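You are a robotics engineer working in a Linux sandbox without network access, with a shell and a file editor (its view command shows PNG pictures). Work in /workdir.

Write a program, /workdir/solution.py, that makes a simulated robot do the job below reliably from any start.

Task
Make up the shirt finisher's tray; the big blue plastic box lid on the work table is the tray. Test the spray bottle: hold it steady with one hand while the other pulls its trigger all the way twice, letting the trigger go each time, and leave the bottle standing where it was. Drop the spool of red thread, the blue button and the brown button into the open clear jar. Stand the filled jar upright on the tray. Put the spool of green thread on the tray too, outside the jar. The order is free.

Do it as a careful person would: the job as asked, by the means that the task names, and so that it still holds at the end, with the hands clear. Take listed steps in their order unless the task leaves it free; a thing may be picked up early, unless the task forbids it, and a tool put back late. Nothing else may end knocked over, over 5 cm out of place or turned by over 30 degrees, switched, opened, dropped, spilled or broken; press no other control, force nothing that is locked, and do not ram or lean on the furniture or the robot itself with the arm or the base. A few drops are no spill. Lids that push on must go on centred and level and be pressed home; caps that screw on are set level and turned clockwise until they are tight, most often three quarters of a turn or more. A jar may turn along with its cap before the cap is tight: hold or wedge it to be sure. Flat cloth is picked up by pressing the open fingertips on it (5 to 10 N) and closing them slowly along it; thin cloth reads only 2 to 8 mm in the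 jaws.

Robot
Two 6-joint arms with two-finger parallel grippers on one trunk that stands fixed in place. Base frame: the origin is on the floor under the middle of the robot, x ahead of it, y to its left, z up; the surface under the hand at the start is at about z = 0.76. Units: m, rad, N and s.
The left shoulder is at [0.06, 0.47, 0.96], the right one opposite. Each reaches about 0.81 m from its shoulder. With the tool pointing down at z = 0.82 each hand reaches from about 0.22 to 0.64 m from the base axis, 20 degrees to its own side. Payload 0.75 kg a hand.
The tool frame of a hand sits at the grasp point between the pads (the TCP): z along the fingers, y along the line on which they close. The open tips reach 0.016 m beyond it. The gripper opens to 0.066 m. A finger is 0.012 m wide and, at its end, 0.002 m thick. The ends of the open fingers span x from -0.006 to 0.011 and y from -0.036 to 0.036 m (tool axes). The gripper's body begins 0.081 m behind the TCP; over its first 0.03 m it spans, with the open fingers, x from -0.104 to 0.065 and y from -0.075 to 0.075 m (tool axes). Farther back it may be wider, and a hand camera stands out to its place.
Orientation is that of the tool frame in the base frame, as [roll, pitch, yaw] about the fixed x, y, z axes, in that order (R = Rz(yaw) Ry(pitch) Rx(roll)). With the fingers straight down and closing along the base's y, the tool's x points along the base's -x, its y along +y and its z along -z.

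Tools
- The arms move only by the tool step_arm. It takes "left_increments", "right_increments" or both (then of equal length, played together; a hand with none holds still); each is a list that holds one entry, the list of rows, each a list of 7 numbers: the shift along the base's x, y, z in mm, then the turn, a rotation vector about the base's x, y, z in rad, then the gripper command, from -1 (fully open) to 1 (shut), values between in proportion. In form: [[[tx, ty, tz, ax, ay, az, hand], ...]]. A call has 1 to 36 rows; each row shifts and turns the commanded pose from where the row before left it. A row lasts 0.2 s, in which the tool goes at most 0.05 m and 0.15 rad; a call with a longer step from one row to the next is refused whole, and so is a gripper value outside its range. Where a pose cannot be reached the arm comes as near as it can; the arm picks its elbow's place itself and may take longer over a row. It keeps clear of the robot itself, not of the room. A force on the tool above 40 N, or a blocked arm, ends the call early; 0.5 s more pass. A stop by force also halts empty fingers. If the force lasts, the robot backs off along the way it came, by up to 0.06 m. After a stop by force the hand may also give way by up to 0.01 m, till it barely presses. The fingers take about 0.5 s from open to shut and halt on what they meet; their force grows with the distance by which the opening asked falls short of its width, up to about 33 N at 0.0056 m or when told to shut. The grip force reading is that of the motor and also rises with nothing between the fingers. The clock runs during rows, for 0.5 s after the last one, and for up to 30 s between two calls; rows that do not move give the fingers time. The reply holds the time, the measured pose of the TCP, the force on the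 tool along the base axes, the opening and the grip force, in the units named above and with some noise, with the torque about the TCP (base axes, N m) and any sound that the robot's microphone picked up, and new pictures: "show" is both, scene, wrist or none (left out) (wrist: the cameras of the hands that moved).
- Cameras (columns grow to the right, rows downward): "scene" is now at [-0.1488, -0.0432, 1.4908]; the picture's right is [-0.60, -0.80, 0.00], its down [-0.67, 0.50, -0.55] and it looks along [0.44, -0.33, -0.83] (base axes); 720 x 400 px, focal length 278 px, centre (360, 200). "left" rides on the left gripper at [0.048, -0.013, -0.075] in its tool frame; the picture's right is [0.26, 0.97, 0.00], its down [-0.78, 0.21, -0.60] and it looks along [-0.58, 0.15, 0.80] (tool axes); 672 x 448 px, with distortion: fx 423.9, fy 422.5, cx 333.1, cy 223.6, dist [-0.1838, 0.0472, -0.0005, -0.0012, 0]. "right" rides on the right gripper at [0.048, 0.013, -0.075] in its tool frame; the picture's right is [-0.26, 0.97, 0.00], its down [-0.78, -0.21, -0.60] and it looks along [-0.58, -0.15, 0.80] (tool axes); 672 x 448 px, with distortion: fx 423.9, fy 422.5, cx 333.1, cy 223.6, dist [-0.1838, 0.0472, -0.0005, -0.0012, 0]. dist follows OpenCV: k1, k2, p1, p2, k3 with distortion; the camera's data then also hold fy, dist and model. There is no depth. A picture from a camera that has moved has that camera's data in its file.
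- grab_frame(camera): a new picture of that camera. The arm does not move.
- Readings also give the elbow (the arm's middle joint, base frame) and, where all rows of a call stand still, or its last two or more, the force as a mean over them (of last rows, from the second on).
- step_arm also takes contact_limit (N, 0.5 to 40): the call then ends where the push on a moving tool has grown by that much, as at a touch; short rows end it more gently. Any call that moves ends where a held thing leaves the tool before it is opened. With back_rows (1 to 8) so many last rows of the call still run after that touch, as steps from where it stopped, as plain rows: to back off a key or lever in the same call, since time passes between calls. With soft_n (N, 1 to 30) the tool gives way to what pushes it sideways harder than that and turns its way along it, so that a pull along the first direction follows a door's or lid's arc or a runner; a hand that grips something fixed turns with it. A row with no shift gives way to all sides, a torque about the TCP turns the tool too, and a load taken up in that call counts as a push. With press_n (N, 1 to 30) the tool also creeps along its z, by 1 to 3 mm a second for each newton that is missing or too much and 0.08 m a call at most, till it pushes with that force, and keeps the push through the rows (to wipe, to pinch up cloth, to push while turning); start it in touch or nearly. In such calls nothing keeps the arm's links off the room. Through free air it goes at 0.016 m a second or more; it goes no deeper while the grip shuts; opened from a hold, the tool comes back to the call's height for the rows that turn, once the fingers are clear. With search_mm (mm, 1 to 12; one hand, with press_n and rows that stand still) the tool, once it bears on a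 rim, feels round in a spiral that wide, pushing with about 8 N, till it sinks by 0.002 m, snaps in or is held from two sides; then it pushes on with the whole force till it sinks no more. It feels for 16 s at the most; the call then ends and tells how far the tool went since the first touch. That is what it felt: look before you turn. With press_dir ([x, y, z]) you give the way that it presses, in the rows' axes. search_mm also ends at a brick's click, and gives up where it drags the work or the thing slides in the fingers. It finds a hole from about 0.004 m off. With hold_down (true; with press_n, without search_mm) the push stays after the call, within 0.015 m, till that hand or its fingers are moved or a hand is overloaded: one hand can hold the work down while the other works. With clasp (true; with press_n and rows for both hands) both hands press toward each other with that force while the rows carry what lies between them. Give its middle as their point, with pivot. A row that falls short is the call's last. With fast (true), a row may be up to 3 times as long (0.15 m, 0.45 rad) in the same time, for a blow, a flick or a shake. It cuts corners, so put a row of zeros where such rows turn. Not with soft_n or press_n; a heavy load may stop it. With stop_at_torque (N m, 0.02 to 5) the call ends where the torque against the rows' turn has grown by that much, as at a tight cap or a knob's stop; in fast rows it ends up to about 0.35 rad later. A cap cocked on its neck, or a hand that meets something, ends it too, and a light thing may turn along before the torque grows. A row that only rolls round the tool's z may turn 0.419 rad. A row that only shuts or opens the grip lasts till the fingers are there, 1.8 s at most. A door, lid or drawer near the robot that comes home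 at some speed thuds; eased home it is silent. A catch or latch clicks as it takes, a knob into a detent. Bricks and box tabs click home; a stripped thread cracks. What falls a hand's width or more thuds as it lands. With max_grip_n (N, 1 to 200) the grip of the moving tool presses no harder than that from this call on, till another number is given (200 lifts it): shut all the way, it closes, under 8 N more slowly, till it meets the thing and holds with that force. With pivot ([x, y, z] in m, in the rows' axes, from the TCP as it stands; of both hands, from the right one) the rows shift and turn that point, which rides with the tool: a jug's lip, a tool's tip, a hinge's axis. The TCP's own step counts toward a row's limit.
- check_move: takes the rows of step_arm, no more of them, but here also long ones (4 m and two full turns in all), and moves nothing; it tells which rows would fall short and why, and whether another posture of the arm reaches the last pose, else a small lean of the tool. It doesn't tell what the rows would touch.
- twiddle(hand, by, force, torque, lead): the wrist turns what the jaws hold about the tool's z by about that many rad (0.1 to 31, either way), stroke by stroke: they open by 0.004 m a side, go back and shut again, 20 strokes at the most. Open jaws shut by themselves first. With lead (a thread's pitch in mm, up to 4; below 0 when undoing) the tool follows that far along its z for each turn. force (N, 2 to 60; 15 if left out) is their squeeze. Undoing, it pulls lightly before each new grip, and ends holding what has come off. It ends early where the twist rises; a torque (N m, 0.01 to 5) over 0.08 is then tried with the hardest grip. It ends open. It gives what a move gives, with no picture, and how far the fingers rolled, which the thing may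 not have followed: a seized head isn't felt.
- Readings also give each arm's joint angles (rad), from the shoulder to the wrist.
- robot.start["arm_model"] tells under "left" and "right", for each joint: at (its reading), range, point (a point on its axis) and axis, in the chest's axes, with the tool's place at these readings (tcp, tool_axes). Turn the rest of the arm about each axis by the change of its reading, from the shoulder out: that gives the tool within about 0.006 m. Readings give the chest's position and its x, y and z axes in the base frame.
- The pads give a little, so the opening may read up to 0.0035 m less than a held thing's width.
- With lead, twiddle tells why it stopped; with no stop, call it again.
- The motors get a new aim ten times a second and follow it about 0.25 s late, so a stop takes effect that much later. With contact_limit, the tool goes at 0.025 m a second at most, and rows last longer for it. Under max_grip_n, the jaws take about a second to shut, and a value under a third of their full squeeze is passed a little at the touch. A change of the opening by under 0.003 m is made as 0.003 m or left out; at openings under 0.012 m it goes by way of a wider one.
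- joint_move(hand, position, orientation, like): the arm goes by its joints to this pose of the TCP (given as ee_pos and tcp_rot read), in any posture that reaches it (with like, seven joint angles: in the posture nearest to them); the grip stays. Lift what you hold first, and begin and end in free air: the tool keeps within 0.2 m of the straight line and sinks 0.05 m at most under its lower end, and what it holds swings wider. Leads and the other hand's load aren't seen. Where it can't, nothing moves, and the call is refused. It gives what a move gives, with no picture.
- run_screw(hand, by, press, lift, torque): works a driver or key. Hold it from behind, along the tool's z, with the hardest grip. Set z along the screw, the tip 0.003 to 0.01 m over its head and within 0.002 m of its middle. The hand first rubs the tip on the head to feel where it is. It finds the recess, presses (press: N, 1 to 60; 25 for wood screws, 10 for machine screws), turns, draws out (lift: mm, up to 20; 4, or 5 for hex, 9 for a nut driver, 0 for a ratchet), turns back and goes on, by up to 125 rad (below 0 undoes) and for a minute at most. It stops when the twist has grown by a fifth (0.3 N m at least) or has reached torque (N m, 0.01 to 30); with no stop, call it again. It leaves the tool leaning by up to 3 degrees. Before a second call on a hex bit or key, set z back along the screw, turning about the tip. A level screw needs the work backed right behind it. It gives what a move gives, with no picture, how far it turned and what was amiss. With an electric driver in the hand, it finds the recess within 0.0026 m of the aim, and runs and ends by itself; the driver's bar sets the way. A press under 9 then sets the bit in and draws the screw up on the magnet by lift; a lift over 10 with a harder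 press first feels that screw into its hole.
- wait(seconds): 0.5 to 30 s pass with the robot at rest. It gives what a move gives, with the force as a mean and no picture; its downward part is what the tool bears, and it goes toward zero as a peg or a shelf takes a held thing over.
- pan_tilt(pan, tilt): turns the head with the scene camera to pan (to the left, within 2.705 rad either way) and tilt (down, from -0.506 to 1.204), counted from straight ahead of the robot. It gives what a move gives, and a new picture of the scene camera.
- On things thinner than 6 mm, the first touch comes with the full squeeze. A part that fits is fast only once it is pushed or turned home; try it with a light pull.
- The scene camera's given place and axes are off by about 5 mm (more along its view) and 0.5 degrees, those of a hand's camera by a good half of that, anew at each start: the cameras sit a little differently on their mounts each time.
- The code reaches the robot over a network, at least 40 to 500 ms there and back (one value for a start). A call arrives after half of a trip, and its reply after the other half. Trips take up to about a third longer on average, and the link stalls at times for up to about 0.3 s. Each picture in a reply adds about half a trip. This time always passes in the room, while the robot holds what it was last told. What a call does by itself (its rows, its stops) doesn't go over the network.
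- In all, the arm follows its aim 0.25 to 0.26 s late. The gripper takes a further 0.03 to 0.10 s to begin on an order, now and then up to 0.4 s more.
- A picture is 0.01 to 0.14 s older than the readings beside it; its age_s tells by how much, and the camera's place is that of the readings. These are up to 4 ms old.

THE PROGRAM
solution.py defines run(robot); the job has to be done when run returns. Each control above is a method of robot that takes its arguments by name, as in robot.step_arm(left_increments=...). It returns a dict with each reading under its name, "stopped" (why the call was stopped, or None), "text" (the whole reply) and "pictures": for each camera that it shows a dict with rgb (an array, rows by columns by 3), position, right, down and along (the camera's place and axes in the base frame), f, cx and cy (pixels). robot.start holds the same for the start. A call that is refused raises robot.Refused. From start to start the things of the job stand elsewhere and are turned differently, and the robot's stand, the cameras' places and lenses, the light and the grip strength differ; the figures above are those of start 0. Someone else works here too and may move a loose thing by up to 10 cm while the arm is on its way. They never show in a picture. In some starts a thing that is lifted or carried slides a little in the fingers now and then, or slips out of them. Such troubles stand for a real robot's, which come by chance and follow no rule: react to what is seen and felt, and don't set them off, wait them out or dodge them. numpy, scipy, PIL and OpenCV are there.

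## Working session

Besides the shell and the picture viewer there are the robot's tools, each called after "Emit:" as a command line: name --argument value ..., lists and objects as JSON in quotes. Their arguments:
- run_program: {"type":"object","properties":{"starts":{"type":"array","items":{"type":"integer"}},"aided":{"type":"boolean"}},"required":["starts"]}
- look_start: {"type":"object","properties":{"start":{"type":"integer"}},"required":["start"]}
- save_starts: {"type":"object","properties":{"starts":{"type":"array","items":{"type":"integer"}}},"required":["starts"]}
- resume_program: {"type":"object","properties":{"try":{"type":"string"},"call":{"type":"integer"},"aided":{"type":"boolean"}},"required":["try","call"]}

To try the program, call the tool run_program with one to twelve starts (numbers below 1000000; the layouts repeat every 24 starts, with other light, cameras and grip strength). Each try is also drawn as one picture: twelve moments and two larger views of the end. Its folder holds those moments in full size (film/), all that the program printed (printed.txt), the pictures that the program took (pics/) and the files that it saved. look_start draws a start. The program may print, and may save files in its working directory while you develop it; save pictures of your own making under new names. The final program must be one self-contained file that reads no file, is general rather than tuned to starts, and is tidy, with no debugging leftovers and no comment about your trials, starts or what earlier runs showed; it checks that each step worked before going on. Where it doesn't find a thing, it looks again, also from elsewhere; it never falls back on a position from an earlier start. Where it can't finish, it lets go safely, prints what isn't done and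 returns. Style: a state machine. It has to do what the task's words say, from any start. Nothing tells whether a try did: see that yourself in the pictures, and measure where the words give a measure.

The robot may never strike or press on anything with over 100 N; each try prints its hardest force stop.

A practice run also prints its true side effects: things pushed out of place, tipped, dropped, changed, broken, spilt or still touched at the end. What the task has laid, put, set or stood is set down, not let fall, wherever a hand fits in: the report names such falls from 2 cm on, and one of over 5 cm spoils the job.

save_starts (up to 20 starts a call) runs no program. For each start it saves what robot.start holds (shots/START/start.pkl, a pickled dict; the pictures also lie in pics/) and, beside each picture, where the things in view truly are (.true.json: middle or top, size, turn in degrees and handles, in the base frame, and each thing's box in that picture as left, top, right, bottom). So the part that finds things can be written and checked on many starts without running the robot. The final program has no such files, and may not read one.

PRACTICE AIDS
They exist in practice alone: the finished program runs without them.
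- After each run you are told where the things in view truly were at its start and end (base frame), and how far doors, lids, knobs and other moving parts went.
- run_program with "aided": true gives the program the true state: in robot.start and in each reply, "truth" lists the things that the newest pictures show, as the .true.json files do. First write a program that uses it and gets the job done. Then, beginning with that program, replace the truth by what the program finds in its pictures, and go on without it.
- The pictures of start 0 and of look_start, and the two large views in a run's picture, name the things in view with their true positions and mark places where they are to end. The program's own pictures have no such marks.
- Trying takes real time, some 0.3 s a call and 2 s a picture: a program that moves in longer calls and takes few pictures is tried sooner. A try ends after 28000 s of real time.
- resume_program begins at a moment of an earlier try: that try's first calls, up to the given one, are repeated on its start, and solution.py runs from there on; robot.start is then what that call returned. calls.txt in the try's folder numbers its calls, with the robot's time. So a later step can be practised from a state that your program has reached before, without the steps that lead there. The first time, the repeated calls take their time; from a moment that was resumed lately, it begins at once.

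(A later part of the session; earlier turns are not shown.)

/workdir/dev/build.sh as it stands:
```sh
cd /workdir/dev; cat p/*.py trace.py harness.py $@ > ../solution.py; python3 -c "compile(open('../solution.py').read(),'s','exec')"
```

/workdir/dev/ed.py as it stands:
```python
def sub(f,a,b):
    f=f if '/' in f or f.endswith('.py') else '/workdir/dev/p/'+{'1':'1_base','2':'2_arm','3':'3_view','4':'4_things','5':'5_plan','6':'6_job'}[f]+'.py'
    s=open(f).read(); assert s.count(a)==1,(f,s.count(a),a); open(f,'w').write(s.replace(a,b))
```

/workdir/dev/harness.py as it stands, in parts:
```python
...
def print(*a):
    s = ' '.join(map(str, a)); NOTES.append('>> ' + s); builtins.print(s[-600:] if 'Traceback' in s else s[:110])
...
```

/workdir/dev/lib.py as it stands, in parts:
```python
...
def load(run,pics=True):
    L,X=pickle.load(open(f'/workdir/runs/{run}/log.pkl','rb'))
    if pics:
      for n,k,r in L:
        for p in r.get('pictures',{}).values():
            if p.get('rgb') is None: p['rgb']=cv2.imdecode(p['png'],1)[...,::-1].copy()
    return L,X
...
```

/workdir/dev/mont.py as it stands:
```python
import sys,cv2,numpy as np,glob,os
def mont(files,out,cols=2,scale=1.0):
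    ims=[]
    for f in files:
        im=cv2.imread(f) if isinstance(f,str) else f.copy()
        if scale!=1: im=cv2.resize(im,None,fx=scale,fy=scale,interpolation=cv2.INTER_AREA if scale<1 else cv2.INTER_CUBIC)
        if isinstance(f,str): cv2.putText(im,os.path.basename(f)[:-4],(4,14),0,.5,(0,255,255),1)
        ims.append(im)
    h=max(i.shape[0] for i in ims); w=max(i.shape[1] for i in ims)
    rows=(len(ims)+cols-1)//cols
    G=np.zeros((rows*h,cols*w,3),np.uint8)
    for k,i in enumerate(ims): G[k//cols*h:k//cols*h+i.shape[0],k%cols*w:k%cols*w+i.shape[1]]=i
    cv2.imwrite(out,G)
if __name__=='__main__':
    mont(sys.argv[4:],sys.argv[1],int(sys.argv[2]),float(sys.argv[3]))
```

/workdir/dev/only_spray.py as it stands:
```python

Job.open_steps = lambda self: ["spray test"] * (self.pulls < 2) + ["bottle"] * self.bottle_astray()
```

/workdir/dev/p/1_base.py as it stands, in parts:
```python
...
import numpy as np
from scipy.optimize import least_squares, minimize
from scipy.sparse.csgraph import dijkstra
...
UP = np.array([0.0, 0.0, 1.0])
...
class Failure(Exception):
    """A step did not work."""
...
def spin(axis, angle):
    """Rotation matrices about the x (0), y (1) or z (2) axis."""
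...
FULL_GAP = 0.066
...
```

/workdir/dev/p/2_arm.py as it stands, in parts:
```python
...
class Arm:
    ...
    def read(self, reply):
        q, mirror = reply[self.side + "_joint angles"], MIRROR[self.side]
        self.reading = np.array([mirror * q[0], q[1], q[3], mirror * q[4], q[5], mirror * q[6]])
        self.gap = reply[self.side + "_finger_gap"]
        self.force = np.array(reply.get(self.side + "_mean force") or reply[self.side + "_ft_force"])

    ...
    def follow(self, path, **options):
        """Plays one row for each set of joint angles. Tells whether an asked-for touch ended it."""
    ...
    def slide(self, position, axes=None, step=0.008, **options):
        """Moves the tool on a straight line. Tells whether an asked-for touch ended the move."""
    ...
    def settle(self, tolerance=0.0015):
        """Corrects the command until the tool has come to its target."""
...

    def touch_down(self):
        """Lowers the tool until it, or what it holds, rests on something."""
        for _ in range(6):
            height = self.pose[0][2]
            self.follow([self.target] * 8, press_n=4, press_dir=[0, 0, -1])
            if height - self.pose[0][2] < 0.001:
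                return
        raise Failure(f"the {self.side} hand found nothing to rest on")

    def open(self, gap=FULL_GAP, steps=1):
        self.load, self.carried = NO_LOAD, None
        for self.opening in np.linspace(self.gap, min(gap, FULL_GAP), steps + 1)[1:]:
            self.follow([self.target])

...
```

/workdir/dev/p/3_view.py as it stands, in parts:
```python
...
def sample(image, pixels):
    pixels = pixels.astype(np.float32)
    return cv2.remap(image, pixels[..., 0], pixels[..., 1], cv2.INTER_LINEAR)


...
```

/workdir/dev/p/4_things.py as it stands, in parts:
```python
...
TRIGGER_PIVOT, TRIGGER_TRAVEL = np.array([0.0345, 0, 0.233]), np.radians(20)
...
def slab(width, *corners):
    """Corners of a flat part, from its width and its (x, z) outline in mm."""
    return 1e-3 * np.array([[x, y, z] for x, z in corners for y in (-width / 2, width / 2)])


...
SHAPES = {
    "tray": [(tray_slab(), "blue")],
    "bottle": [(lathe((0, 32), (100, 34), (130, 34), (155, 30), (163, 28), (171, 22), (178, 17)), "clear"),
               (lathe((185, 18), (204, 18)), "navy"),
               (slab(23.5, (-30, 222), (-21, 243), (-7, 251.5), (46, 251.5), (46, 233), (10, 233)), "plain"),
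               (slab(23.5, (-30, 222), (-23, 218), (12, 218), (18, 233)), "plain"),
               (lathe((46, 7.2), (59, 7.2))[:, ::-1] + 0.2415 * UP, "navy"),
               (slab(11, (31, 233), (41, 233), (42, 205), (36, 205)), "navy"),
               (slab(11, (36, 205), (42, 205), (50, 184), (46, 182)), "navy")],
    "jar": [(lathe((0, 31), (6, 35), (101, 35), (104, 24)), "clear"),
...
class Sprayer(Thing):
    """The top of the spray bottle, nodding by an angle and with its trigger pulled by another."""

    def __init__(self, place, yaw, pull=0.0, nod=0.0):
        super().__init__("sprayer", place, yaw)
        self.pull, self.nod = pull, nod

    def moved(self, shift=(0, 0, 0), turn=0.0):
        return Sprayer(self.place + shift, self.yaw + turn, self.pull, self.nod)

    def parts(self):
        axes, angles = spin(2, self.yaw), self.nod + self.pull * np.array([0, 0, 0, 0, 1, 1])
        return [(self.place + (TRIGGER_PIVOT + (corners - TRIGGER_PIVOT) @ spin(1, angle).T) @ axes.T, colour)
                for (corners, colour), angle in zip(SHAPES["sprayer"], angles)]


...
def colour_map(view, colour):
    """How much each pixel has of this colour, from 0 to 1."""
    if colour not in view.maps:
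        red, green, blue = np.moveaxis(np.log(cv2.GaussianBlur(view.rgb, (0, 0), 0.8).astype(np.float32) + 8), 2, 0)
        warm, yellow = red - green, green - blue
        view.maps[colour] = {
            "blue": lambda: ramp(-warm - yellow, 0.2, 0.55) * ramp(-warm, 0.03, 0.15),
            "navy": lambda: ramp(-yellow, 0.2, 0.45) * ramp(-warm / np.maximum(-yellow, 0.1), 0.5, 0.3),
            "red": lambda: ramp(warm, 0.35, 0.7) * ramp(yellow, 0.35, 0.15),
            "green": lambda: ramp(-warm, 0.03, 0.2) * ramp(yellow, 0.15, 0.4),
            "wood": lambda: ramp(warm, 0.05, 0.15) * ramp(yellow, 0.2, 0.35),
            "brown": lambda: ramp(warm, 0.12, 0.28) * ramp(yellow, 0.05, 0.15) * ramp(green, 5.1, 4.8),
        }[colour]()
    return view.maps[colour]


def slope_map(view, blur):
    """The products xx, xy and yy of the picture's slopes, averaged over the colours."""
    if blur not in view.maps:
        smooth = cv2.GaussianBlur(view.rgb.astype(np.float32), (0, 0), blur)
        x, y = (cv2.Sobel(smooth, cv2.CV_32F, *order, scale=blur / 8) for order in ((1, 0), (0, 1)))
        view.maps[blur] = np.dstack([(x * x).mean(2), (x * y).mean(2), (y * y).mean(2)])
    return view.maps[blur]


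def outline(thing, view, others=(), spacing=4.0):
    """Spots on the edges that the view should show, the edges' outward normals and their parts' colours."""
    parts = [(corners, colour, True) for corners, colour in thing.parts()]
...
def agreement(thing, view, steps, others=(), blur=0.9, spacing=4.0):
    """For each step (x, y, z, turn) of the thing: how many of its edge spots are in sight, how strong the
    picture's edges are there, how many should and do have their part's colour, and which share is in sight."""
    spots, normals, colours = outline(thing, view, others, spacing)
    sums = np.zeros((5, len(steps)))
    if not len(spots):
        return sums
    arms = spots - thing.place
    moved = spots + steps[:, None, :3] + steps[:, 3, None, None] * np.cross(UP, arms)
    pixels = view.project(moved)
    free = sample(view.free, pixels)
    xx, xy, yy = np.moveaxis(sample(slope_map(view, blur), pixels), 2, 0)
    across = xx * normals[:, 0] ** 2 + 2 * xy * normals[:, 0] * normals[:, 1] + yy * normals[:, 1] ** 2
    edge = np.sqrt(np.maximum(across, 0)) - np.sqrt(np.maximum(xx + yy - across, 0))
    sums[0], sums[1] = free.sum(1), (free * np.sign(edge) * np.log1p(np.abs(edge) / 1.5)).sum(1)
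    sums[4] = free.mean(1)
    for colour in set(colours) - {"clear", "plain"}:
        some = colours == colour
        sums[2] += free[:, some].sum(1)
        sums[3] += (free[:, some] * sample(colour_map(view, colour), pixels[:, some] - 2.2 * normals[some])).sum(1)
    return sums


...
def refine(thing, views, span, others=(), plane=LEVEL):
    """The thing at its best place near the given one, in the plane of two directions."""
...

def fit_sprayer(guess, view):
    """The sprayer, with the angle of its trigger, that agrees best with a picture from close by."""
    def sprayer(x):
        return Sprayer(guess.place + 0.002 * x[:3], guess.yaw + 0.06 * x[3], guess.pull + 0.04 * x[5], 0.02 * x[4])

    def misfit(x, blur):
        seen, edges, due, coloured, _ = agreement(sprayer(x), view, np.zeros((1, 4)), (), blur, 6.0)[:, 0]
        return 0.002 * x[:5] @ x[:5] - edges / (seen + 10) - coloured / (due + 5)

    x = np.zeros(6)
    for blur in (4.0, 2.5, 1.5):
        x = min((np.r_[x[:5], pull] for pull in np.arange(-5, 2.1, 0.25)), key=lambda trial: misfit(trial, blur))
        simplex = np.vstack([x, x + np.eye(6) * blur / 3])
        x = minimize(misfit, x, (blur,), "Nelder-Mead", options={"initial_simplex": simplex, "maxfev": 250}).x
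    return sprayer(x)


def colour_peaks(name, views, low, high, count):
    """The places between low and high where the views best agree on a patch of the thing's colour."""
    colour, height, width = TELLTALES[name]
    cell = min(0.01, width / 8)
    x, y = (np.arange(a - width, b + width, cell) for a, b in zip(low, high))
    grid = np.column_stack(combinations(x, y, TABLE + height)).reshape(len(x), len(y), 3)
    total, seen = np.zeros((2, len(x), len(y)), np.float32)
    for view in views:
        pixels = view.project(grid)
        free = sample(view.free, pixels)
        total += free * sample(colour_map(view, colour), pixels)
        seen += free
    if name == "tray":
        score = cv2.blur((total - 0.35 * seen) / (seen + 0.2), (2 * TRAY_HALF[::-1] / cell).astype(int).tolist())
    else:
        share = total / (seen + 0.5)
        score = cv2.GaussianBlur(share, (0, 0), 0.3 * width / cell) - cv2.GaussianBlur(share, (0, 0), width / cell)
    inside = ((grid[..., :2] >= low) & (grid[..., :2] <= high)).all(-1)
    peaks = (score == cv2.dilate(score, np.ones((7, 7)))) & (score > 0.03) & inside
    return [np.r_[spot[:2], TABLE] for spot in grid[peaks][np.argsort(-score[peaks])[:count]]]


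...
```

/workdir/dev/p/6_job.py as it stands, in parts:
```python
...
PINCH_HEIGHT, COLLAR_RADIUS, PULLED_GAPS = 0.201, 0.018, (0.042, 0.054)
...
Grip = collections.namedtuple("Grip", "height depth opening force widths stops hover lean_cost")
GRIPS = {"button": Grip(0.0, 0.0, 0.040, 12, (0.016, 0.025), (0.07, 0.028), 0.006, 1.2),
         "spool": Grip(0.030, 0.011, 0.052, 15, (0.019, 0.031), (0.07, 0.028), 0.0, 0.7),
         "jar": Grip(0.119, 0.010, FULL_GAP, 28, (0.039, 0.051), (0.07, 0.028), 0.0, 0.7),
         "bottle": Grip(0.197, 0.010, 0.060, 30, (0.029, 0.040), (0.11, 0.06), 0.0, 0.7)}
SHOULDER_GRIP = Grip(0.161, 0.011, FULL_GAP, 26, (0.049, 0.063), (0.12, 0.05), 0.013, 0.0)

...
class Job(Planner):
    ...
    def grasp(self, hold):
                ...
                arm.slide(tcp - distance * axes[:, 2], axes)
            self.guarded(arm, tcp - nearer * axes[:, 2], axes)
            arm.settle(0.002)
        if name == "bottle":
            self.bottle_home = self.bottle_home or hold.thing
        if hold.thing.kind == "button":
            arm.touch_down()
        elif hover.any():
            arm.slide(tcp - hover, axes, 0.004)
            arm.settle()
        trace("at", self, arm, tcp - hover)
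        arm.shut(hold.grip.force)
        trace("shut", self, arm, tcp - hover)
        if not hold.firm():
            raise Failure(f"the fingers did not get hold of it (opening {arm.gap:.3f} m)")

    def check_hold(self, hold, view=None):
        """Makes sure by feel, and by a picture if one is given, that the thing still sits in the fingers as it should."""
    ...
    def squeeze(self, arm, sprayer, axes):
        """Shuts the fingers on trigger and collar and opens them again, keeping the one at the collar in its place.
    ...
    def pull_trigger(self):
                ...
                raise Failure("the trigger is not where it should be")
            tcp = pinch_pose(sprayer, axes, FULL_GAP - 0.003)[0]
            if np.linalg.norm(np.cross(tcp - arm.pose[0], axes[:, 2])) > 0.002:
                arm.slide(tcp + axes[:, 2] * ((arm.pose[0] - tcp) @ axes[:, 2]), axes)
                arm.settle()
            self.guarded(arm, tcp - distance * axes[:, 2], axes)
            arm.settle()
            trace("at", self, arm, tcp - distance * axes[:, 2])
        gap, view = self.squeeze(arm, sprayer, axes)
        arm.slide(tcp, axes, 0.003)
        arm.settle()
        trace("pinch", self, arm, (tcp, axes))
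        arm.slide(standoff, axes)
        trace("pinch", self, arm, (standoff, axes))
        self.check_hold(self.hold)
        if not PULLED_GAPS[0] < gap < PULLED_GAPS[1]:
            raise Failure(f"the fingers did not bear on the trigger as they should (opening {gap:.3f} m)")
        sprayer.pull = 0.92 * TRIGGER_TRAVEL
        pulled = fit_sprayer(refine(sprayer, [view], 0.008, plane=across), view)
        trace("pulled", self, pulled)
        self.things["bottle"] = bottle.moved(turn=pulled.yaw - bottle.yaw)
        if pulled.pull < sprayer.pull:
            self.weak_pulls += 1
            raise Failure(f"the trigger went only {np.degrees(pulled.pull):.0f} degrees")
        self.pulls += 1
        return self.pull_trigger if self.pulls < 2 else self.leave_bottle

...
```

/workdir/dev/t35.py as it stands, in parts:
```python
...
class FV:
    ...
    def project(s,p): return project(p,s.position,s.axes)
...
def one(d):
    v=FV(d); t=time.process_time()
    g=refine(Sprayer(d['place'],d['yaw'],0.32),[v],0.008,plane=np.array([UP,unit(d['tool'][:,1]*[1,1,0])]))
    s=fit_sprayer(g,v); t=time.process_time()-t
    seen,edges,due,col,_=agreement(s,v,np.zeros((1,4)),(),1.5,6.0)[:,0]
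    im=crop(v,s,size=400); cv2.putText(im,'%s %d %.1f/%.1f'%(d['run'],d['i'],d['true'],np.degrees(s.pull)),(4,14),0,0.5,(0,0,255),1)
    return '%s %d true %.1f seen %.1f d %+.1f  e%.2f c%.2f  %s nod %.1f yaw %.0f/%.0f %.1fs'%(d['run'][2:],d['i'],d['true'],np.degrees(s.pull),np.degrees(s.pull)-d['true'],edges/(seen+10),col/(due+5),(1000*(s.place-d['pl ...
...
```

```bash
cd /workdir; for f in runs/01[456]_*/notes.txt; do echo -n "$(dirname $f | cut -c6-) "; grep -A40 "hold bottle left" $f | grep -E " shut " | cut -d' ' -f3- | tr -s ' ' | tr '\n' '|'; echo; done | cut -c1-330; grep -n -A32 "hold bottle left" runs/016_start10/notes.txt | head -60 | cut -c1-170
```

```text
014_start0 err [ 0.2 -0.8 1.1] F [ 4.04 -3.31 3.92] gap 0.0561|
014_start19 
014_start2 err [ 0.1 -1.1 -0.8] F [-14.28 10.42 4.48] gap 0.058|
014_start4 err [-1.2 -0.1 -0.1] F [ 3.18 -2.05 3.71] gap 0.0581|
015_start11 err [ 0.1 -0.5 -2. ] F [-14.99 14.22 3.97] gap 0.0586|err [-0.1 -1.4 1.1] F [ 5.63 -2.02 4.24] gap 0.0574|
015_start12 err [ 1.2 0.7 -1.5] F [-9.75 6.44 0.27] gap 0.058|
015_start19 err [-1.1 1. 0.1] F [9.45 5.36 3.83] gap 0.0342|err [-0.7 -0.4 -0.5] F [-8.83 14.15 6.29] gap 0.0583|err [-0.4 0.5 1. ] F [-2.56 -1.31 5.81] gap 0.0568|
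015_start5 err [0.1 0.5 0.2] F [-0.78 0.46 -2.31] gap 0.0568|err [ 0.6 -0.1 1.2] F [-3.79 4.33 0.33] gap 0.0571|
015_start6 err [-0.8 -0.5 2.4] F [-4.75 2.18 -0.08] gap 0.0588|err [-0.4 -1.1 -0.2] F [-15.77 13.45 4.36] gap 0.0567|
015_start9 err [-0.6 -0.9 0.9] F [ 1.15 -1.45 -2.94] gap 0.0564|err [-0.3 -0.5 -0.4] F [-5.15 4.43 5.07] gap 0.0575|
016_start10 err [ 1.3 -0.4 4.2] F [-5.94 4.42 -4.84] gap 0.0557|err [ 0.4 -1.5 -0.4] F [-11.4 10.21 4.1 ] gap 0.0561|err [-0.5 1.2 -1.3] F [1.9 2.73 7.06] gap 0.0341|
016_start13 err [-0.6 0.2 -1.8] F [-4.28 2.93 4.56] gap 0.0582|
016_start14 err [ 0.3 -1.2 0.5] F [-11.75 9.18 4.27] gap 0.058|
016_start15 err [-0.6 -1.3 0.4] F [-20.49 16.96 6.01] gap 0.0573|err [ 0.9 1.2 -2.4] F [-2.19 0.83 -2.35] gap 0.0586|err [-0. 0.3 -1.6] F [-1.79 0.49 -0.47] gap 0.0592|
016_start16 err [-0.1 -0.6 -0.5] F [-22.6 18.15 5.29] gap 0.0572|
016_start17 err [ 1.2 -0.8 -0.1] F [-20.91 18.34 5.82] gap 0.0575|
016_start19 err [-0.1 0.4 0.9] F [11.74 6.22 4.57] gap 0.0342|err [-0.7 -0.1 -1.1] F [ 1.93 -1.88 4.44] gap 0.0583|
016_start8 err [-0.1 -0.3 0.6] F [-16.29 13.97 4.23] gap 0.0567|
100:229 hold bottle left -105 85 [-0.56  0.8   1.33 -1.65  1.28  2.13] 2.75
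101-235 confirm bottle l sh0.64 e1.55 c0.76 [-2.1  0.4]
102-235 confirm jar l sh0.52 e1.01 c0.00 [9.6 3.6]
103-237 confirm bottle l sh0.74 e1.42 c0.74 [ 0.5 -0.1]
104-243 at err [0.7 0.6 1. ] F [ 0.   0.  -7.4] gap 0.066
105-244 shut err [ 1.3 -0.4  4.2] F [-5.94  4.42 -4.84] gap 0.0557
106-249 inhand sprayer [ 5.   0.5 -0.3] e1.31 c0.59 s0.98
107-254 at err [-0.8  0.1 -0.4] F [2.7 0.6 4.5] gap 0.0658
108-255 inhand sprayer [4.9 0.5 0.6] e1.08 c0.46 s0.95
109-257 at err [ 0.1  0.3 -0.1] F [-7.9 -5.   2.8] gap 0.0658
110-259 pinch open 66.0 gap 66.0 err [-1.4  0.3  1. ] rot [-0. -0.  1.] F [-7. -2.  1.] G 0.8 | ang 1.6 b [0.414, -0.109, 0.861] 180.0 1
111-260 pinch open 61.0 gap 59.6 err [-1.6  2.3  0.4] rot [ 0. -0.  1.] F [-6. 13. -3.] G 11.5 | ang 8.7 b [0.414, -0.11, 0.861] -180.0 2
112-261 pinch open 56.0 gap 57.9 err [-1.5  0.   1.3] rot [-0. -0.  1.] F [-7. 15. -2.] G 11.2 | ang 10.9 b [0.416, -0.109, 0.861] -179.0 2
113-262 pinch open 51.0 gap 53.5 err [-1.3  0.7  0.9] rot [-0. -0.  1.] F [-8. 12. -3.] G 13.9 | ang 16.3 b [0.415, -0.11, 0.861] -179.0 2
114-263 pinch open 46.0 gap 50.4 err [-1.9  1.4  0.9] rot [-0. -0.  1.] F [-7. 11. -2.] G 26.6 | ang 20.0 b [0.415, -0.11, 0.861] -179.0 2
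115-264 pinch open 41.0 gap 50.4 err [-1.9  1.4  0.9] rot [-0. -0.  1.] F [-7. 10. -2.] G 32.8 | ang 20.0 b [0.415, -0.11, 0.861] -179.0 2
116-265 pinch open 30.0 gap 50.4 err [-1.9  1.4  0.9] rot [-0. -0.  1.] F [-7. 10. -2.] G 32.6 | ang 20.0 b [0.415, -0.11, 0.861] -179.0 2
117-267 pinch open 55.6 gap 57.4 err [-1.8 -1.3  0.9] rot [-0. -0.  0.] F [-3. -7.  2.] G 10.7 | ang 11.3 b [0.418, -0.109, 0.861] -178.0 2
118-268 pinch open 60.8 gap 60.7 err [-2.2 -1.2 -0.1] rot [ 0. -1. -0.] F [  5. -12.   3.] G 7.8 | ang 6.8 b [0.418, -0.109, 0.861] -178.0 2
119-269 pinch open 66.0 gap 66.0 err [-2.4 -1.4  0. ] rot [ 0. -0.  0.] F [  5. -13.   1.] G 1.3 | ang 0.6 b [0.419, -0.109, 0.861] -178.0 3
120-272 pinch open 66.0 gap 65.8 err [0.1 0.7 0.2] rot [-0. -0.  0.] F [ 7. -0.  3.] G 0.0 | ang -0.0 b [0.417, -0.11, 0.861] -178.0 3
121-273 pinch open 66.0 gap 65.8 err [ 1.2 -0.2 -0.9] rot [-0. -0.  0.] F [  7. -13.   3.] G 0.1 | ang -0.0 b [0.417, -0.11, 0.861] -178.0 3
122-273 pulled 21.8 yaw 207 nod 0.4
123-274 inhand sprayer [5.8 0.6 0.1] e1.01 c0.56 s0.98
124-278 at err [ 0.2  1.4 -0.4] F [-3.7 -2.8  3.6] gap 0.0658
125-279 inhand sprayer [6.5 0.7 0.2] e0.73 c0.44 s0.95
126-280 at err [-0.3  0.6 -0.1] F [-12.6  -7.6   3.1] gap 0.0658
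127-282 pinch open 66.0 gap 66.0 err [-1.1 -1.   0.7] rot [ 0. -0.  1.] F [-6. -4.  0.] G 1.2 | ang 0.3 b [0.419, -0.111, 0.861] -177.0 2
128-283 pinch open 61.0 gap 60.9 err [-1.9  0.5  0.2] rot [ 0. -0.  1.] F [-8. 14. -5.] G 7.9 | ang 6.1 b [0.418, -0.111, 0.861] -177.0 2
129-284 pinch open 56.0 gap 57.2 err [-1.   0.9  0.2] rot [-0. -0.  1.] F [-8. 14. -6.] G 7.7 | ang 10.6 b [0.418, -0.111, 0.861] -177.0 3
130-285 pinch open 51.0 gap 53.0 err [-1.7  1.   0. ] rot [-0. -0.  1.] F [-8. 12. -4.] G 11.0 | ang 15.6 b [0.418, -0.111, 0.861] -176.0 3
131-286 pinch open 46.0 gap 49.7 err [-1.9  1.9  0. ] rot [ 0. -0.  1.] F [-7. 10. -3.] G 21.5 | ang 20.0 b [0.418, -0.111, 0.861] -176.0 3
132-287 pinch open 41.0 gap 49.5 err [-1.9  2.   0. ] rot [ 0. -0.  1.] F [-6.  8. -3.] G 32.5 | ang 20.0 b [0.418, -0.111, 0.861] -176.0 3
--
146:315 hold bottle left -105 85 [-0.53  0.82  1.29 -1.64  1.29  2.11] 3.28
147-320 confirm bottle l sh0.62 e1.40 c0.71 [-1.4  0.3]
148-320 confirm jar l sh0.52 e0.60 c0.00 [0.9 0.3]
149-322 confirm bottle l sh0.72 e1.31 c0.70 [ 0.7 -0.1]
150-324 at err [ 0.9 -0.9 -0.8] F [-16.7  16.    5.4] gap 0.0656
151-325 shut err [ 0.4 -1.5 -0.4] F [-11.4   10.21   4.1 ] gap 0.0561
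152-329 inhand sprayer [4.3 1.2 0.7] e1.02 c0.51 s1.00
153-333 at err [-0.2  0.2 -0.1] F [12.2  2.9 -7.3] gap 0.066
154-334 inhand sprayer [3.4 1.  0.7] e0.82 c0.61 s0.96
155-337 at err [-0.1  1.1  0.3] F [8.  2.4 0. ] gap 0.066
156-341 pinch open 66.0 gap 66.0 err [-1.4  0.1  1. ] rot [-0. -0. -1.] F [-11.  13.  -2.] G 0.2 | ang 1.4 b [0.424, -0.106, 0.86] -170.0 1
157-342 pinch open 61.0 gap 59.6 err [-1.6  0.3  1.2] rot [-0.  0. -1.] F [-11.  14.   0.] G 12.2 | ang 9.2 b [0.423, -0.106, 0.86] -170.0 1
158-343 pinch open 56.0 gap 57.9 err [-1.3 -1.4  1.5] rot [-0.  0. -1.] F [-9. 13. -1.] G 10.1 | ang 11.5 b [0.424, -0.106, 0.861] -169.0 1
159-344 pinch open 51.0 gap 53.7 err [-1.9 -1.2  1.6] rot [ 0.  0. -2.] F [-8.  8.  1.] G 16.2 | ang 16.2 b [0.423, -0.107, 0.861] -168.0 1
160-345 pinch open 46.0 gap 50.2 err [-1.7  0.2  2.2] rot [-0.  0. -1.] F [-9. 12.  3.] G 23.4 | ang 20.0 b [0.423, -0.108, 0.861] -166.0 1
161-346 pinch open 41.0 gap 49.9 err [-1.7  0.4  2.2] rot [-0.  0. -1.] F [-9. 11.  2.] G 32.3 | ang 20.0 b [0.423, -0.108, 0.861] -166.0 1
162-347 pinch open 30.0 gap 49.9 err [-1.7  0.4  2.2] rot [-0.  0. -1.] F [-9.  9.  2.] G 33.1 | ang 20.0 b [0.423, -0.108, 0.861] -166.0 1
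163-349 pinch open 55.3 gap 57.2 err [-0.4 -2.7  2.1] rot [-0.  0. -2.] F [-1. -5.  2.] G 13.7 | ang 10.7 b [0.425, -0.106, 0.861] -165.0 2
164-350 pinch open 60.6 gap 62.7 err [ 0.2 -2.5  1.3] rot [ 0.  0. -2.] F [  5. -15.   4.] G 13.9 | ang 1.9 b [0.424, -0.106, 0.861] -165.0 2
165-351 pinch open 66.0 gap 66.0 err [ 3.4 -0.5 -0.7] rot [ 0.  0. -1.] F [ 10. -14.   2.] G 0.0 | ang -0.0 b [0.422, -0.107, 0.861] -165.0 1
166-354 pinch open 66.0 gap 66.0 err [-0.3 -0.2 -0.7] rot [ 0. -0.  0.] F [  9. -16.   1.] G 0.0 | ang -0.0 b [0.422, -0.107, 0.861] -165.0 1
167-355 pinch open 66.0 gap 66.0 err [-0.1  1.6 -0.3] rot [ 0. -0.  0.] F [2. 8. 3.] G 0.2 | ang -0.0 b [0.422, -0.107, 0.861] -165.0 1
168-355 pulled 21.4 yaw 219 nod 0.1
169-368 confirm tray r sh0.48 e1.90 c0.87 [0.4 0.4]
170-368 confirm bottle r sh0.95 e1.53 c0.68 [-0.4 -2.5]
171-368 confirm jar r sh0.93 e1.02 c0.00 [0.4 0.8]
```

```bash
cd /workdir/dev; python3 - <<'E'
from lib import *
L,X=load('016_start10',False)
for i in list(range(240,300)):
    n,k,r=L[i]
    if 'left_ee_pos' in r:
        T={t['name']:t for t in r.get('truth',[])}; b=T.get('spray bottle',{})
        print(i,n[:5],[x[:1] for x in k if 'incr' in x],r['left_ee_pos'],r['left_finger_gap'],r['left_grasp_force'],b.get('centre'),b.get('tilt'),(r['stopped'] or '')[:40])
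E
```

```text
240 step_ ['l'] [0.4255, -0.1019, 0.9314] 0.066 0.0 [0.41, -0.11, 0.86] 0 
241 step_ ['l'] [0.4256, -0.1016, 0.9316] 0.066 0.1 [0.41, -0.11, 0.86] 0 
242 step_ ['l'] [0.427, -0.1009, 0.9332] 0.066 0.2 [0.41, -0.11, 0.86] 0 
243 step_ ['l'] [0.4279, -0.1012, 0.9368] 0.066 0.0 [0.41, -0.11, 0.86] 0 
244 step_ ['l'] [0.4284, -0.1021, 0.9399] 0.0557 24.9 [0.412, -0.111, 0.861] 0 
245 step_ ['r'] [0.4284, -0.1021, 0.9399] 0.0557 24.8 [0.412, -0.111, 0.861] 0 
246 step_ ['r'] [0.4285, -0.102, 0.94] 0.0557 25.0 [0.412, -0.111, 0.861] 0 
247 joint [] [0.4285, -0.102, 0.94] 0.0557 24.6 [0.412, -0.111, 0.861] 0 
248 step_ ['r'] [0.4285, -0.102, 0.94] 0.0557 25.2 [0.412, -0.111, 0.861] 0 
250 step_ ['r'] [0.4285, -0.102, 0.94] 0.0557 24.7 [0.412, -0.111, 0.861] 0 
251 step_ ['r'] [0.4285, -0.102, 0.9401] 0.0557 25.1 [0.412, -0.111, 0.861] 0 
252 step_ ['r'] [0.4285, -0.102, 0.9401] 0.0557 24.7 [0.412, -0.111, 0.861] 0 
253 step_ ['r'] [0.4285, -0.102, 0.9401] 0.0557 24.3 [0.412, -0.111, 0.861] 0 
254 step_ ['r'] [0.4285, -0.102, 0.9401] 0.0557 24.7 [0.412, -0.111, 0.861] 0 
256 step_ ['r'] [0.4287, -0.1018, 0.94] 0.0557 24.5 [0.412, -0.111, 0.861] 0 
257 step_ ['r'] [0.4287, -0.1018, 0.94] 0.0557 24.7 [0.412, -0.111, 0.861] 0 
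258 step_ ['r'] [0.4296, -0.1009, 0.9396] 0.0557 25.2 [0.414, -0.109, 0.861] 1 
259 step_ ['r'] [0.4296, -0.1009, 0.9396] 0.0557 24.3 [0.414, -0.109, 0.861] 1 
260 step_ ['r'] [0.4288, -0.1018, 0.9398] 0.0557 24.3 [0.414, -0.11, 0.861] 2 
261 step_ ['r'] [0.4308, -0.1005, 0.9401] 0.0557 24.1 [0.416, -0.109, 0.861] 2 
262 step_ ['r'] [0.4302, -0.101, 0.9399] 0.0557 24.1 [0.415, -0.11, 0.861] 2 
263 step_ ['r'] [0.4297, -0.1013, 0.9401] 0.0557 24.7 [0.415, -0.11, 0.861] 2 
264 step_ ['r'] [0.4297, -0.1013, 0.9401] 0.0557 24.1 [0.415, -0.11, 0.861] 2 
265 step_ ['r'] [0.4297, -0.1013, 0.9401] 0.0557 24.4 [0.415, -0.11, 0.861] 2 
267 step_ ['r'] [0.433, -0.0993, 0.9408] 0.0559 25.3 [0.418, -0.109, 0.861] 2 
268 step_ ['r'] [0.4327, -0.0994, 0.9411] 0.055 23.0 [0.418, -0.109, 0.861] 2 
269 step_ ['r'] [0.4332, -0.0994, 0.9412] 0.055 22.3 [0.419, -0.109, 0.861] 3 
270 step_ ['r'] [0.4311, -0.101, 0.9417] 0.055 22.3 [0.417, -0.11, 0.861] 3 
271 step_ ['r'] [0.4311, -0.101, 0.9417] 0.055 22.7 [0.417, -0.11, 0.861] 3 
272 step_ ['r'] [0.4311, -0.101, 0.9417] 0.055 22.3 [0.417, -0.11, 0.861] 3 
273 step_ ['r'] [0.4311, -0.101, 0.9417] 0.055 22.5 [0.417, -0.11, 0.861] 3 
275 step_ ['r'] [0.4311, -0.101, 0.9417] 0.055 22.2 [0.417, -0.11, 0.861] 3 
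276 step_ ['r'] [0.4311, -0.101, 0.9417] 0.055 21.7 [0.417, -0.11, 0.861] 3 
277 step_ ['r'] [0.4311, -0.101, 0.9417] 0.055 22.4 [0.417, -0.11, 0.861] 3 
278 step_ ['r'] [0.4311, -0.101, 0.9417] 0.055 22.2 [0.417, -0.11, 0.861] 3 
280 step_ ['r'] [0.4327, -0.1015, 0.9501] 0.0447 10.2 [0.419, -0.111, 0.861] 3 
281 step_ ['r'] [0.433, -0.1019, 0.9554] 0.035 22.3 [0.419, -0.111, 0.861] 2 
282 step_ ['r'] [0.4329, -0.1019, 0.9554] 0.035 22.4 [0.419, -0.111, 0.861] 2 
283 step_ ['r'] [0.4318, -0.1025, 0.9555] 0.0348 21.7 [0.418, -0.111, 0.861] 2 
284 step_ ['r'] [0.4317, -0.1026, 0.9556] 0.0348 21.9 [0.418, -0.111, 0.861] 3 
285 step_ ['r'] [0.4315, -0.1027, 0.9557] 0.0348 21.5 [0.418, -0.111, 0.861] 3 
286 step_ ['r'] [0.4311, -0.1031, 0.9557] 0.0345 21.4 [0.418, -0.111, 0.861] 3 
287 step_ ['r'] [0.4311, -0.1031, 0.9557] 0.0345 21.3 [0.418, -0.111, 0.861] 3 
288 step_ ['r'] [0.4311, -0.1031, 0.9557] 0.0345 21.8 [0.418, -0.111, 0.861] 3 
290 step_ ['r'] [0.4333, -0.1015, 0.9558] 0.0345 21.1 [0.42, -0.109, 0.861] 3 
291 step_ ['r'] [0.4337, -0.1013, 0.9562] 0.0337 25.9 [0.421, -0.109, 0.861] 3 
292 step_ ['r'] [0.4332, -0.1016, 0.9563] 0.0337 24.8 [0.421, -0.109, 0.861] 3 
293 step_ ['r'] [0.4342, -0.1014, 0.9565] 0.0332 23.9 [0.421, -0.109, 0.861] 3 
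294 step_ ['r'] [0.4342, -0.1014, 0.9565] 0.033 23.7 [0.421, -0.109, 0.861] 3 
295 step_ ['r'] [0.4341, -0.1015, 0.9565] 0.033 23.3 [0.421, -0.109, 0.861] 3 
296 step_ ['r'] [0.4341, -0.1015, 0.9565] 0.033 23.6 [0.421, -0.109, 0.861] 3 
297 step_ ['r'] [0.434, -0.1015, 0.9565] 0.033 23.3 [0.421, -0.109, 0.861] 2 
298 step_ ['r'] [0.434, -0.1015, 0.9564] 0.033 23.8 [0.421, -0.109, 0.861] 2 
299 step_ ['r'] [0.4296, -0.1041, 0.9573] 0.0326 21.8 [0.416, -0.11, 0.861] 3 
```

```bash
cd /workdir/dev; cat ed.py; python3 - <<'E'
from ed import sub
sub('1','from scipy.optimize import least_squares, minimize','from scipy.optimize import differential_evolution, least_squares')
sub('4','''               (slab(11, (31, 233), (41, 233), (42, 205), (36, 205)), "navy"),
               (slab(11, (36, 205), (42, 205), (50, 184), (46, 182)), "navy")],''','''               (slab(11, (31, 233), (41, 233), (42, 205), (36, 205)), "trigger"),
               (slab(11, (36, 205), (42, 205), (50, 184), (46, 182)), "trigger")],''')
sub('4','''    """The top of the spray bottle, nodding by an angle and with its trigger pulled by another."""

    def __init__(self, place, yaw, pull=0.0, nod=0.0):
        super().__init__("sprayer", place, yaw)
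        self.pull, self.nod = pull, nod

    def moved(self, shift=(0, 0, 0), turn=0.0):
        return Sprayer(self.place + shift, self.yaw + turn, self.pull, self.nod)

    def parts(self):
        axes, angles = spin(2, self.yaw), self.nod + self.pull * np.array([0, 0, 0, 0, 1, 1])
        return [(self.place + (TRIGGER_PIVOT + (corners - TRIGGER_PIVOT) @ spin(1, angle).T) @ axes.T, colour)
                for (corners, colour), angle in zip(SHAPES["sprayer"], angles)]
''','''    """The top of the spray bottle. It may lean sideways and nod, and its trigger may be pulled, each by an angle."""

    def __init__(self, place, yaw, lean=0.0, nod=0.0, pull=0.0):
        super().__init__("sprayer", place, yaw)
        self.lean, self.nod, self.pull = lean, nod, pull
        self.pivot = self.place + spin(2, yaw) @ TRIGGER_PIVOT

    def moved(self, shift=(0, 0, 0), turn=0.0, lean=0.0, nod=0.0, pull=0.0):
        return Sprayer(self.place + shift, self.yaw + turn, self.lean + lean, self.nod + nod, self.pull + pull)

    def parts(self):
        axes = spin(2, self.yaw) @ spin(0, self.lean) @ spin(1, self.nod)
        return [(self.pivot + (corners - TRIGGER_PIVOT) @ (axes @ spin(1, self.pull * (colour == "trigger"))).T, colour)
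                for corners, colour in SHAPES["sprayer"]]
''')
sub('4','''            "red": lambda''','''            "trigger": lambda: colour_map(view, "navy"),
            "red": lambda''')
sub('4','''def slope_map(view, blur):
    """The products xx, xy and yy of the picture's slopes, averaged over the colours."""
''','''def edge_strength(view, pixels, normals, blur):
    """How much more the picture changes along the normals at these pixels than across them."""
''')
sub('4','''        view.maps[blur] = np.dstack([(x * x).mean(2), (x * y).mean(2), (y * y).mean(2)])
    return view.maps[blur]
''','''        view.maps[blur] = np.dstack([(x * x).mean(2), (x * y).mean(2), (y * y).mean(2)])
    xx, xy, yy = np.moveaxis(sample(view.maps[blur], pixels), 2, 0)
    along = xx * normals[:, 0] ** 2 + 2 * xy * normals[:, 0] * normals[:, 1] + yy * normals[:, 1] ** 2
    edge = np.sqrt(np.maximum(along, 0)) - np.sqrt(np.maximum(xx + yy - along, 0))
    return np.sign(edge) * np.log1p(np.abs(edge) / 1.5)
''')
sub('4','''    xx, xy, yy = np.moveaxis(sample(slope_map(view, blur), pixels), 2, 0)
    across = xx * normals[:, 0] ** 2 + 2 * xy * normals[:, 0] * normals[:, 1] + yy * normals[:, 1] ** 2
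    edge = np.sqrt(np.maximum(across, 0)) - np.sqrt(np.maximum(xx + yy - across, 0))
    sums[0], sums[1] = free.sum(1), (free * np.sign(edge) * np.log1p(np.abs(edge) / 1.5)).sum(1)
    sums[4] = free.mean(1)
''','''    sums[0], sums[1], sums[4] = free.sum(1), (free * edge_strength(view, pixels, normals, blur)).sum(1), free.mean(1)
''')
s=open('p/4_things.py').read()
a=s.index('def fit_sprayer'); b=s.index('def colour_peaks')
s=s[:a]+'''def fit_sprayer(sprayer, view):
    """The sprayer, with the angle of its trigger, that agrees best with a picture from close by."""
    def misfit(steps):
        pixels = view.project(spots + np.einsum("kn,kij->nij", steps, motions))
        inside, outside = (sample(colour_map(view, "navy"), pixels + side * blur * normals) for side in (-2, 2))
        match = edge_strength(view, pixels, normals, blur) + (inside - outside) * (colours != "plain")
        free = sample(view.free, pixels)
        return -(free * match).sum(1) / (free.sum(1) + 10)

    for blur, share in ((2.5, 1), (1.5, 0.4)):
        spots, normals, colours = outline(sprayer, view, spacing=6.0)
        lean, nod = np.cross(spin(2, sprayer.yaw).T[:2, None], spots - sprayer.pivot)
        motions = np.array([*np.repeat(np.eye(3)[:, None], len(spots), 1), np.cross(UP, spots - sprayer.place),
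                            lean, nod, nod * (colours == "trigger")[:, None]])
        spans = share * np.array([0.007, 0.007, 0.007, 0.2, 0.08, 0.08, 0.15])
        step = differential_evolution(misfit, np.c_[-spans, spans], strategy="randtobest1bin", maxiter=120, popsize=20,
                                      tol=0.002, recombination=0.9, seed=0, polish=False, updating="deferred", vectorized=True).x
        sprayer = sprayer.moved(step[:3], *step[3:])
    return sprayer


'''+s[b:]
open('p/4_things.py','w').write(s)

sub('2','''    def touch_down(self):''','''    def slacken(self):
        """Sets the command to where the arm is, so that it pulls to no side."""
        self.target, self.drift, self.bias = self.q, np.zeros(6), np.zeros(6)
        self.follow([self.target])

    def touch_down(self):''')
sub('6','''            arm.slide(tcp - hover, axes, 0.004)
            arm.settle()
''','''            arm.slide(tcp - hover, axes, 0.004)
            arm.settle()
            arm.slacken()
''')
sub('6','SHOULDER_GRIP = Grip(0.161, 0.011, FULL_GAP, 26, (0.049, 0.063), (0.12, 0.05), 0.013, 0.0)','SHOULDER_GRIP = Grip(0.158, 0.011, FULL_GAP, 26, (0.052, 0.064), (0.12, 0.05), 0.016, 0.0)')
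sub('6','''        gap, view = self.squeeze(arm, sprayer, axes)
''','''        self.check_hold(self.hold)
        gap, view = self.squeeze(arm, sprayer, axes)
        steadied = self.hold.arm.gap > COLLAR_RADIUS
''')
sub('6','''        self.check_hold(self.hold)
        if not PULLED_GAPS[0]''','''        if not steadied:
            raise Failure("the bottle has slipped out of the other hand")
        if not PULLED_GAPS[0]''')
sub('6','''        sprayer.pull = 0.92 * TRIGGER_TRAVEL
        pulled = fit_sprayer(refine(sprayer, [view], 0.008, plane=across), view)
''','''        pulled = fit_sprayer(refine(sprayer.moved(pull=TRIGGER_TRAVEL), [view], 0.008, plane=across), view)
''')
sub('6','if pulled.pull < sprayer.pull:','if pulled.pull < 0.97 * TRIGGER_TRAVEL:')
E
sed -i "s/Sprayer(d\['place'\],d\['yaw'\],0.32)/Sprayer(d['place'],d['yaw'],pull=TRIGGER_TRAVEL)/" t35.py; OMP_NUM_THREADS=1 python3 t35.py | awk '/^mean/{print} !/^mean/{printf "%s:%s/%s ", $1,$5,$7}'
```

```text
def sub(f,a,b):
    f=f if '/' in f or f.endswith('.py') else '/workdir/dev/p/'+{'1':'1_base','2':'2_arm','3':'3_view','4':'4_things','5':'5_plan','6':'6_job'}[f]+'.py'
    s=open(f).read(); assert s.count(a)==1,(f,s.count(a),a); open(f,'w').write(s.replace(a,b))
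0:19.3/16.6 1:15.1/16.3 2:15.3/14.5 3:16.4/17.2 4:20.0/21.6 5:20.0/22.0 6:20.0/21.7 7:20.0/22.0 8:16.0/17.9 9:20.0/21.6 10:20.0/20.8 11:19.8/20.9 12:20.0/20.9 13:20.0/21.6 14:19.7/20.8 15:20.0/22.6 16:19.9/21.2 17:20.0/21.3 18:20.0/23.1 19:20.0/22.0 20:20.0/21.3 21:20.0/22.0 22:20.0/21.9 23:20.0/22.0 24:20.0/21.9 25:20.0/21.9 26:20.0/22.2 27:20.0/23.4 28:20.0/21.2 29:20.0/22.0 30:20.0/21.7 31:20.0/21.7 32:20.0/21.6 33:20.0/22.0 34:19.1/20.5 35:20.0/21.6 36:20.0/21.7 37:20.0/22.1 38:20.0/21.9 39:20.0/21.8 40:20.0/21.8 41:20.0/21.5 42:20.0/21.2 43:20.0/20.6 44:20.0/22.2 45:20.0/22.1 mean 1.56 sd 0.90 min -2.7 max 3.4
```

```bash
cd /workdir/dev; python3 - <<'E'
from ed import sub
sub('6','steadied = self.hold.arm.gap > COLLAR_RADIUS','steadied = self.hold.arm.gap > GRIPS["bottle"].widths[0]')
sub('6','CARRY_HEIGHT = 0.05','CARRY_HEIGHT = 0.045')
E
sh build.sh; cat dry2.sh; time sh dry2.sh - ; tail -30 /tmp/dry.txt | cut -c1-200
```

```text
export OMP_NUM_THREADS=1; cd /workdir/dev; (timeout 550 python3 dry.py $1 $(seq 0 11) > /tmp/a.txt 2>&1 & timeout 550 python3 dry.py $1 $(seq 12 23) > /tmp/b.txt 2>&1; wait); cat /tmp/a.txt /tmp/b.txt > /tmp/dry.txt
0 None  blu:r-90/-40 bro:r-75/-16 red:r120/-32 jar:r-15/-32 gre:r-180/-8 bot:l-105/85 [pinch r 98 el0 cam-1 [ 0.2  0.5  2.  -1.6 -1.6  0.7]] <spray test: the trigger went only 0 degrees> bot:l-105/85 
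1 None  blu:r135/0 bro:r-30/-8 red:r165/-16 jar:r150/-24 gre:r-30/0 bot:l-120/85 [pinch r 98 el-0 cam-1 [ 0.3  0.5  1.9 -1.5 -1.5  0.7]] <spray test: the trigger went only 0 degrees> bot:l-120/85 [pin
2 None  blu:r15/0 bro:r15/-8 red:r135/-32 jar:r165/16 gre:r-165/0 bot:l-120/85 [pinch r 98 el-0 cam-1 [ 0.3  0.5  1.9 -1.5 -1.5  0.7]] <spray test: the trigger went only 0 degrees> bot:l-105/85 [pinch
3 None  blu:r-180/0 bro:r-30/-24 red:r105/-16 jar:r30/-24 gre:r105/-8 bot:l-120/85 [pinch r 98 el-0 cam-1 [ 0.3  0.5  1.9 -1.5 -1.5  0.7]] <spray test: the trigger went only 0 degrees> bot:l-120/85 [p
4 None  blu:r-45/0 bro:r-105/0 red:r60/0 jar:r-30/-24 gre:r135/-24 bot:l-120/75 [pinch r 98 el-0 cam-1 [ 0.3  0.5  1.9 -1.5 -1.5  0.7]] <spray test: the trigger went only 0 degrees> bot:l-120/75 [pinc
5 None  blu:r-30/32 bro:r-90/-16 red:r135/-16 jar:r-45/-16 gre:r165/-24 bot:l-105/85 [pinch r 98 el0 cam-1 [ 0.2  0.5  2.  -1.6 -1.6  0.7]] <spray test: the trigger went only 0 degrees> bot:l--105/75 
6 None  blu:r120/0 bro:r-75/-32 red:r90/-16 jar:r-30/-32 gre:r135/0 bot:l-120/85 [pinch r 98 el-0 cam-1 [ 0.3  0.5  1.9 -1.5 -1.5  0.7]] <spray test: the trigger went only 0 degrees> bot:l--120/85 [pi
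7 None  blu:r150/0 bro:r75/-8 red:r165/-16 jar:r-30/-24 gre:r15/0 bot:l-120/85 [pinch r 98 el-0 cam-1 [ 0.3  0.5  1.9 -1.5 -1.5  0.7]] <spray test: the trigger went only 0 degrees> bot:l-120/85 [pinch
8 None  blu:r90/0 bro:r-15/-8 red:r150/0 jar:r0/-32 gre:r105/0 bot:l-120/85 [pinch r 98 el-0 cam-1 [ 0.3  0.5  1.9 -1.5 -1.5  0.7]] <spray test: the trigger went only 0 degrees> bot:l--120/85 [pinch r
9 None  blu:r-75/-32 bro:r-45/0 red:r-30/0 jar:r120/-24 gre:r-180/-40 bot:l-120/85 [pinch r 98 el-0 cam-1 [ 0.3  0.5  1.9 -1.5 -1.5  0.7]] <spray test: the trigger went only 0 degrees> bot:l-120/85 [p
10 None  blu:r-45/-8 bro:r-60/-16 red:r165/-32 jar:r-15/-16 gre:r90/-8 bot:l-105/85 [pinch r 98 el0 cam-1 [ 0.2  0.5  2.  -1.6 -1.6  0.7]] <spray test: the trigger went only 0 degrees> bot:l-105/75 [p
11 None  blu:r135/-8 bro:r150/-32 red:r60/0 jar:r-15/-32 gre:r-165/-16 bot:l-90/75 [pinch r 98 el-0 cam+1 [ 0.1  0.6  1.8 -1.6 -1.6 -2.4]] <spray test: the trigger went only 0 degrees> bot:l--90/75 [p
12 None  blu:r-60/-16 bro:r-30/0 red:r-60/-32 jar:r30/-24 gre:r-15/40 bot:l-120/85 [pinch r 98 el-0 cam-1 [ 0.3  0.5  1.9 -1.5 -1.5  0.7]] <spray test: the trigger went only 0 degrees> bot:l-120/85 [p
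13 None  blu:r120/-16 bro:r120/0 red:r-165/0 jar:r45/16 gre:r120/0 bot:l-120/85 [pinch r 98 el-0 cam-1 [ 0.3  0.5  1.9 -1.5 -1.5  0.7]] <spray test: the trigger went only 0 degrees> bot:l-120/85 [pinc
14 None  blu:r105/0 bro:r75/0 red:r120/-8 jar:r45/16 gre:r-180/-32 bot:l-120/85 [pinch r 98 el-0 cam-1 [ 0.3  0.5  1.9 -1.5 -1.5  0.7]] <spray test: the trigger went only 0 degrees> bot:l--120/85 [pin
15 None  blu:r165/0 bro:r120/0 red:r150/-16 jar:r165/16 gre:r-165/-16 bot:l-120/85 [pinch r 98 el-0 cam-1 [ 0.3  0.5  1.9 -1.5 -1.5  0.7]] <spray test: the trigger went only 0 degrees> bot:l-120/75 [p
16 None  blu:r-75/-32 bro:r105/-16 red:r120/-24 jar:r165/16 gre:r-180/-16 bot:l-120/85 [pinch r 98 el-0 cam-1 [ 0.3  0.5  1.9 -1.5 -1.5  0.7]] <spray test: the trigger went only 0 degrees> bot:l-120/8
17 None  blu:r0/-24 bro:r0/-8 red:r165/0 jar:r75/-24 gre:r150/0 bot:l-120/85 [pinch r 98 el-0 cam-1 [ 0.3  0.5  1.9 -1.5 -1.5  0.7]] <spray test: the trigger went only 0 degrees> bot:l--120/85 [pinch 
18 None  blu:r135/-24 bro:r60/0 red:r165/-8 jar:r-60/-24 gre:r165/-32 bot:l-120/85 [pinch r 98 el-0 cam-1 [ 0.3  0.5  1.9 -1.5 -1.5  0.7]] <spray test: the trigger went only 0 degrees> bot:l-120/75 [p
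19 None  blu:r-90/-16 bro:r-120/-32 red:r-90/8 jar:r90/0 gre:r135/-24 NONE bot:l-90/75 NONE bot:l--90/75 NONE bot:l--90/75 bot:l-90/75 bot:r28/-8 bot:l-90/75 [pinch r 98 el-0 cam+1 [-0.1  0.4  2.1  1.
20 None  blu:r135/0 bro:r60/0 red:r135/-16 jar:r30/-24 gre:r30/0 bot:l-120/85 [pinch r 98 el-0 cam-1 [ 0.3  0.5  1.9 -1.5 -1.5  0.7]] <spray test: the trigger went only 0 degrees> bot:l-120/85 [pinch 
21 None  blu:r90/0 bro:r30/-8 red:r120/-8 jar:r-30/-24 gre:r-180/-32 bot:l-120/85 [pinch r 98 el-0 cam-1 [ 0.3  0.5  1.9 -1.5 -1.5  0.7]] <spray test: the trigger went only 0 degrees> bot:l--120/85 [p
22 None  blu:r-75/-32 bro:r-15/0 red:r135/-8 jar:r15/-16 gre:r15/0 bot:l-105/85 [pinch r 98 el0 cam-1 [ 0.2  0.5  2.  -1.6 -1.6  0.7]] <spray test: the trigger went only 0 degrees> bot:l--105/85 [pinc
23 None  blu:r165/0 bro:r-60/-16 red:r120/-16 jar:r30/-16 gre:r120/0 bot:l-105/85 [pinch r 98 el0 cam-1 [ 0.2  0.5  2.  -1.6 -1.6  0.7]] <spray test: the trigger went only 0 degrees> bot:l-105/85 [pin
real	0m42.001s
user	1m22.993s
sys	0m0.270s
```

```bash
cd /workdir/dev; grep -n "fit_sprayer\|refine" dry.py
```

```text
37:lib.fit_sprayer=lambda g,v:Sprayer(g.place,g.yaw,.36)
40:lib.refine=good
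```

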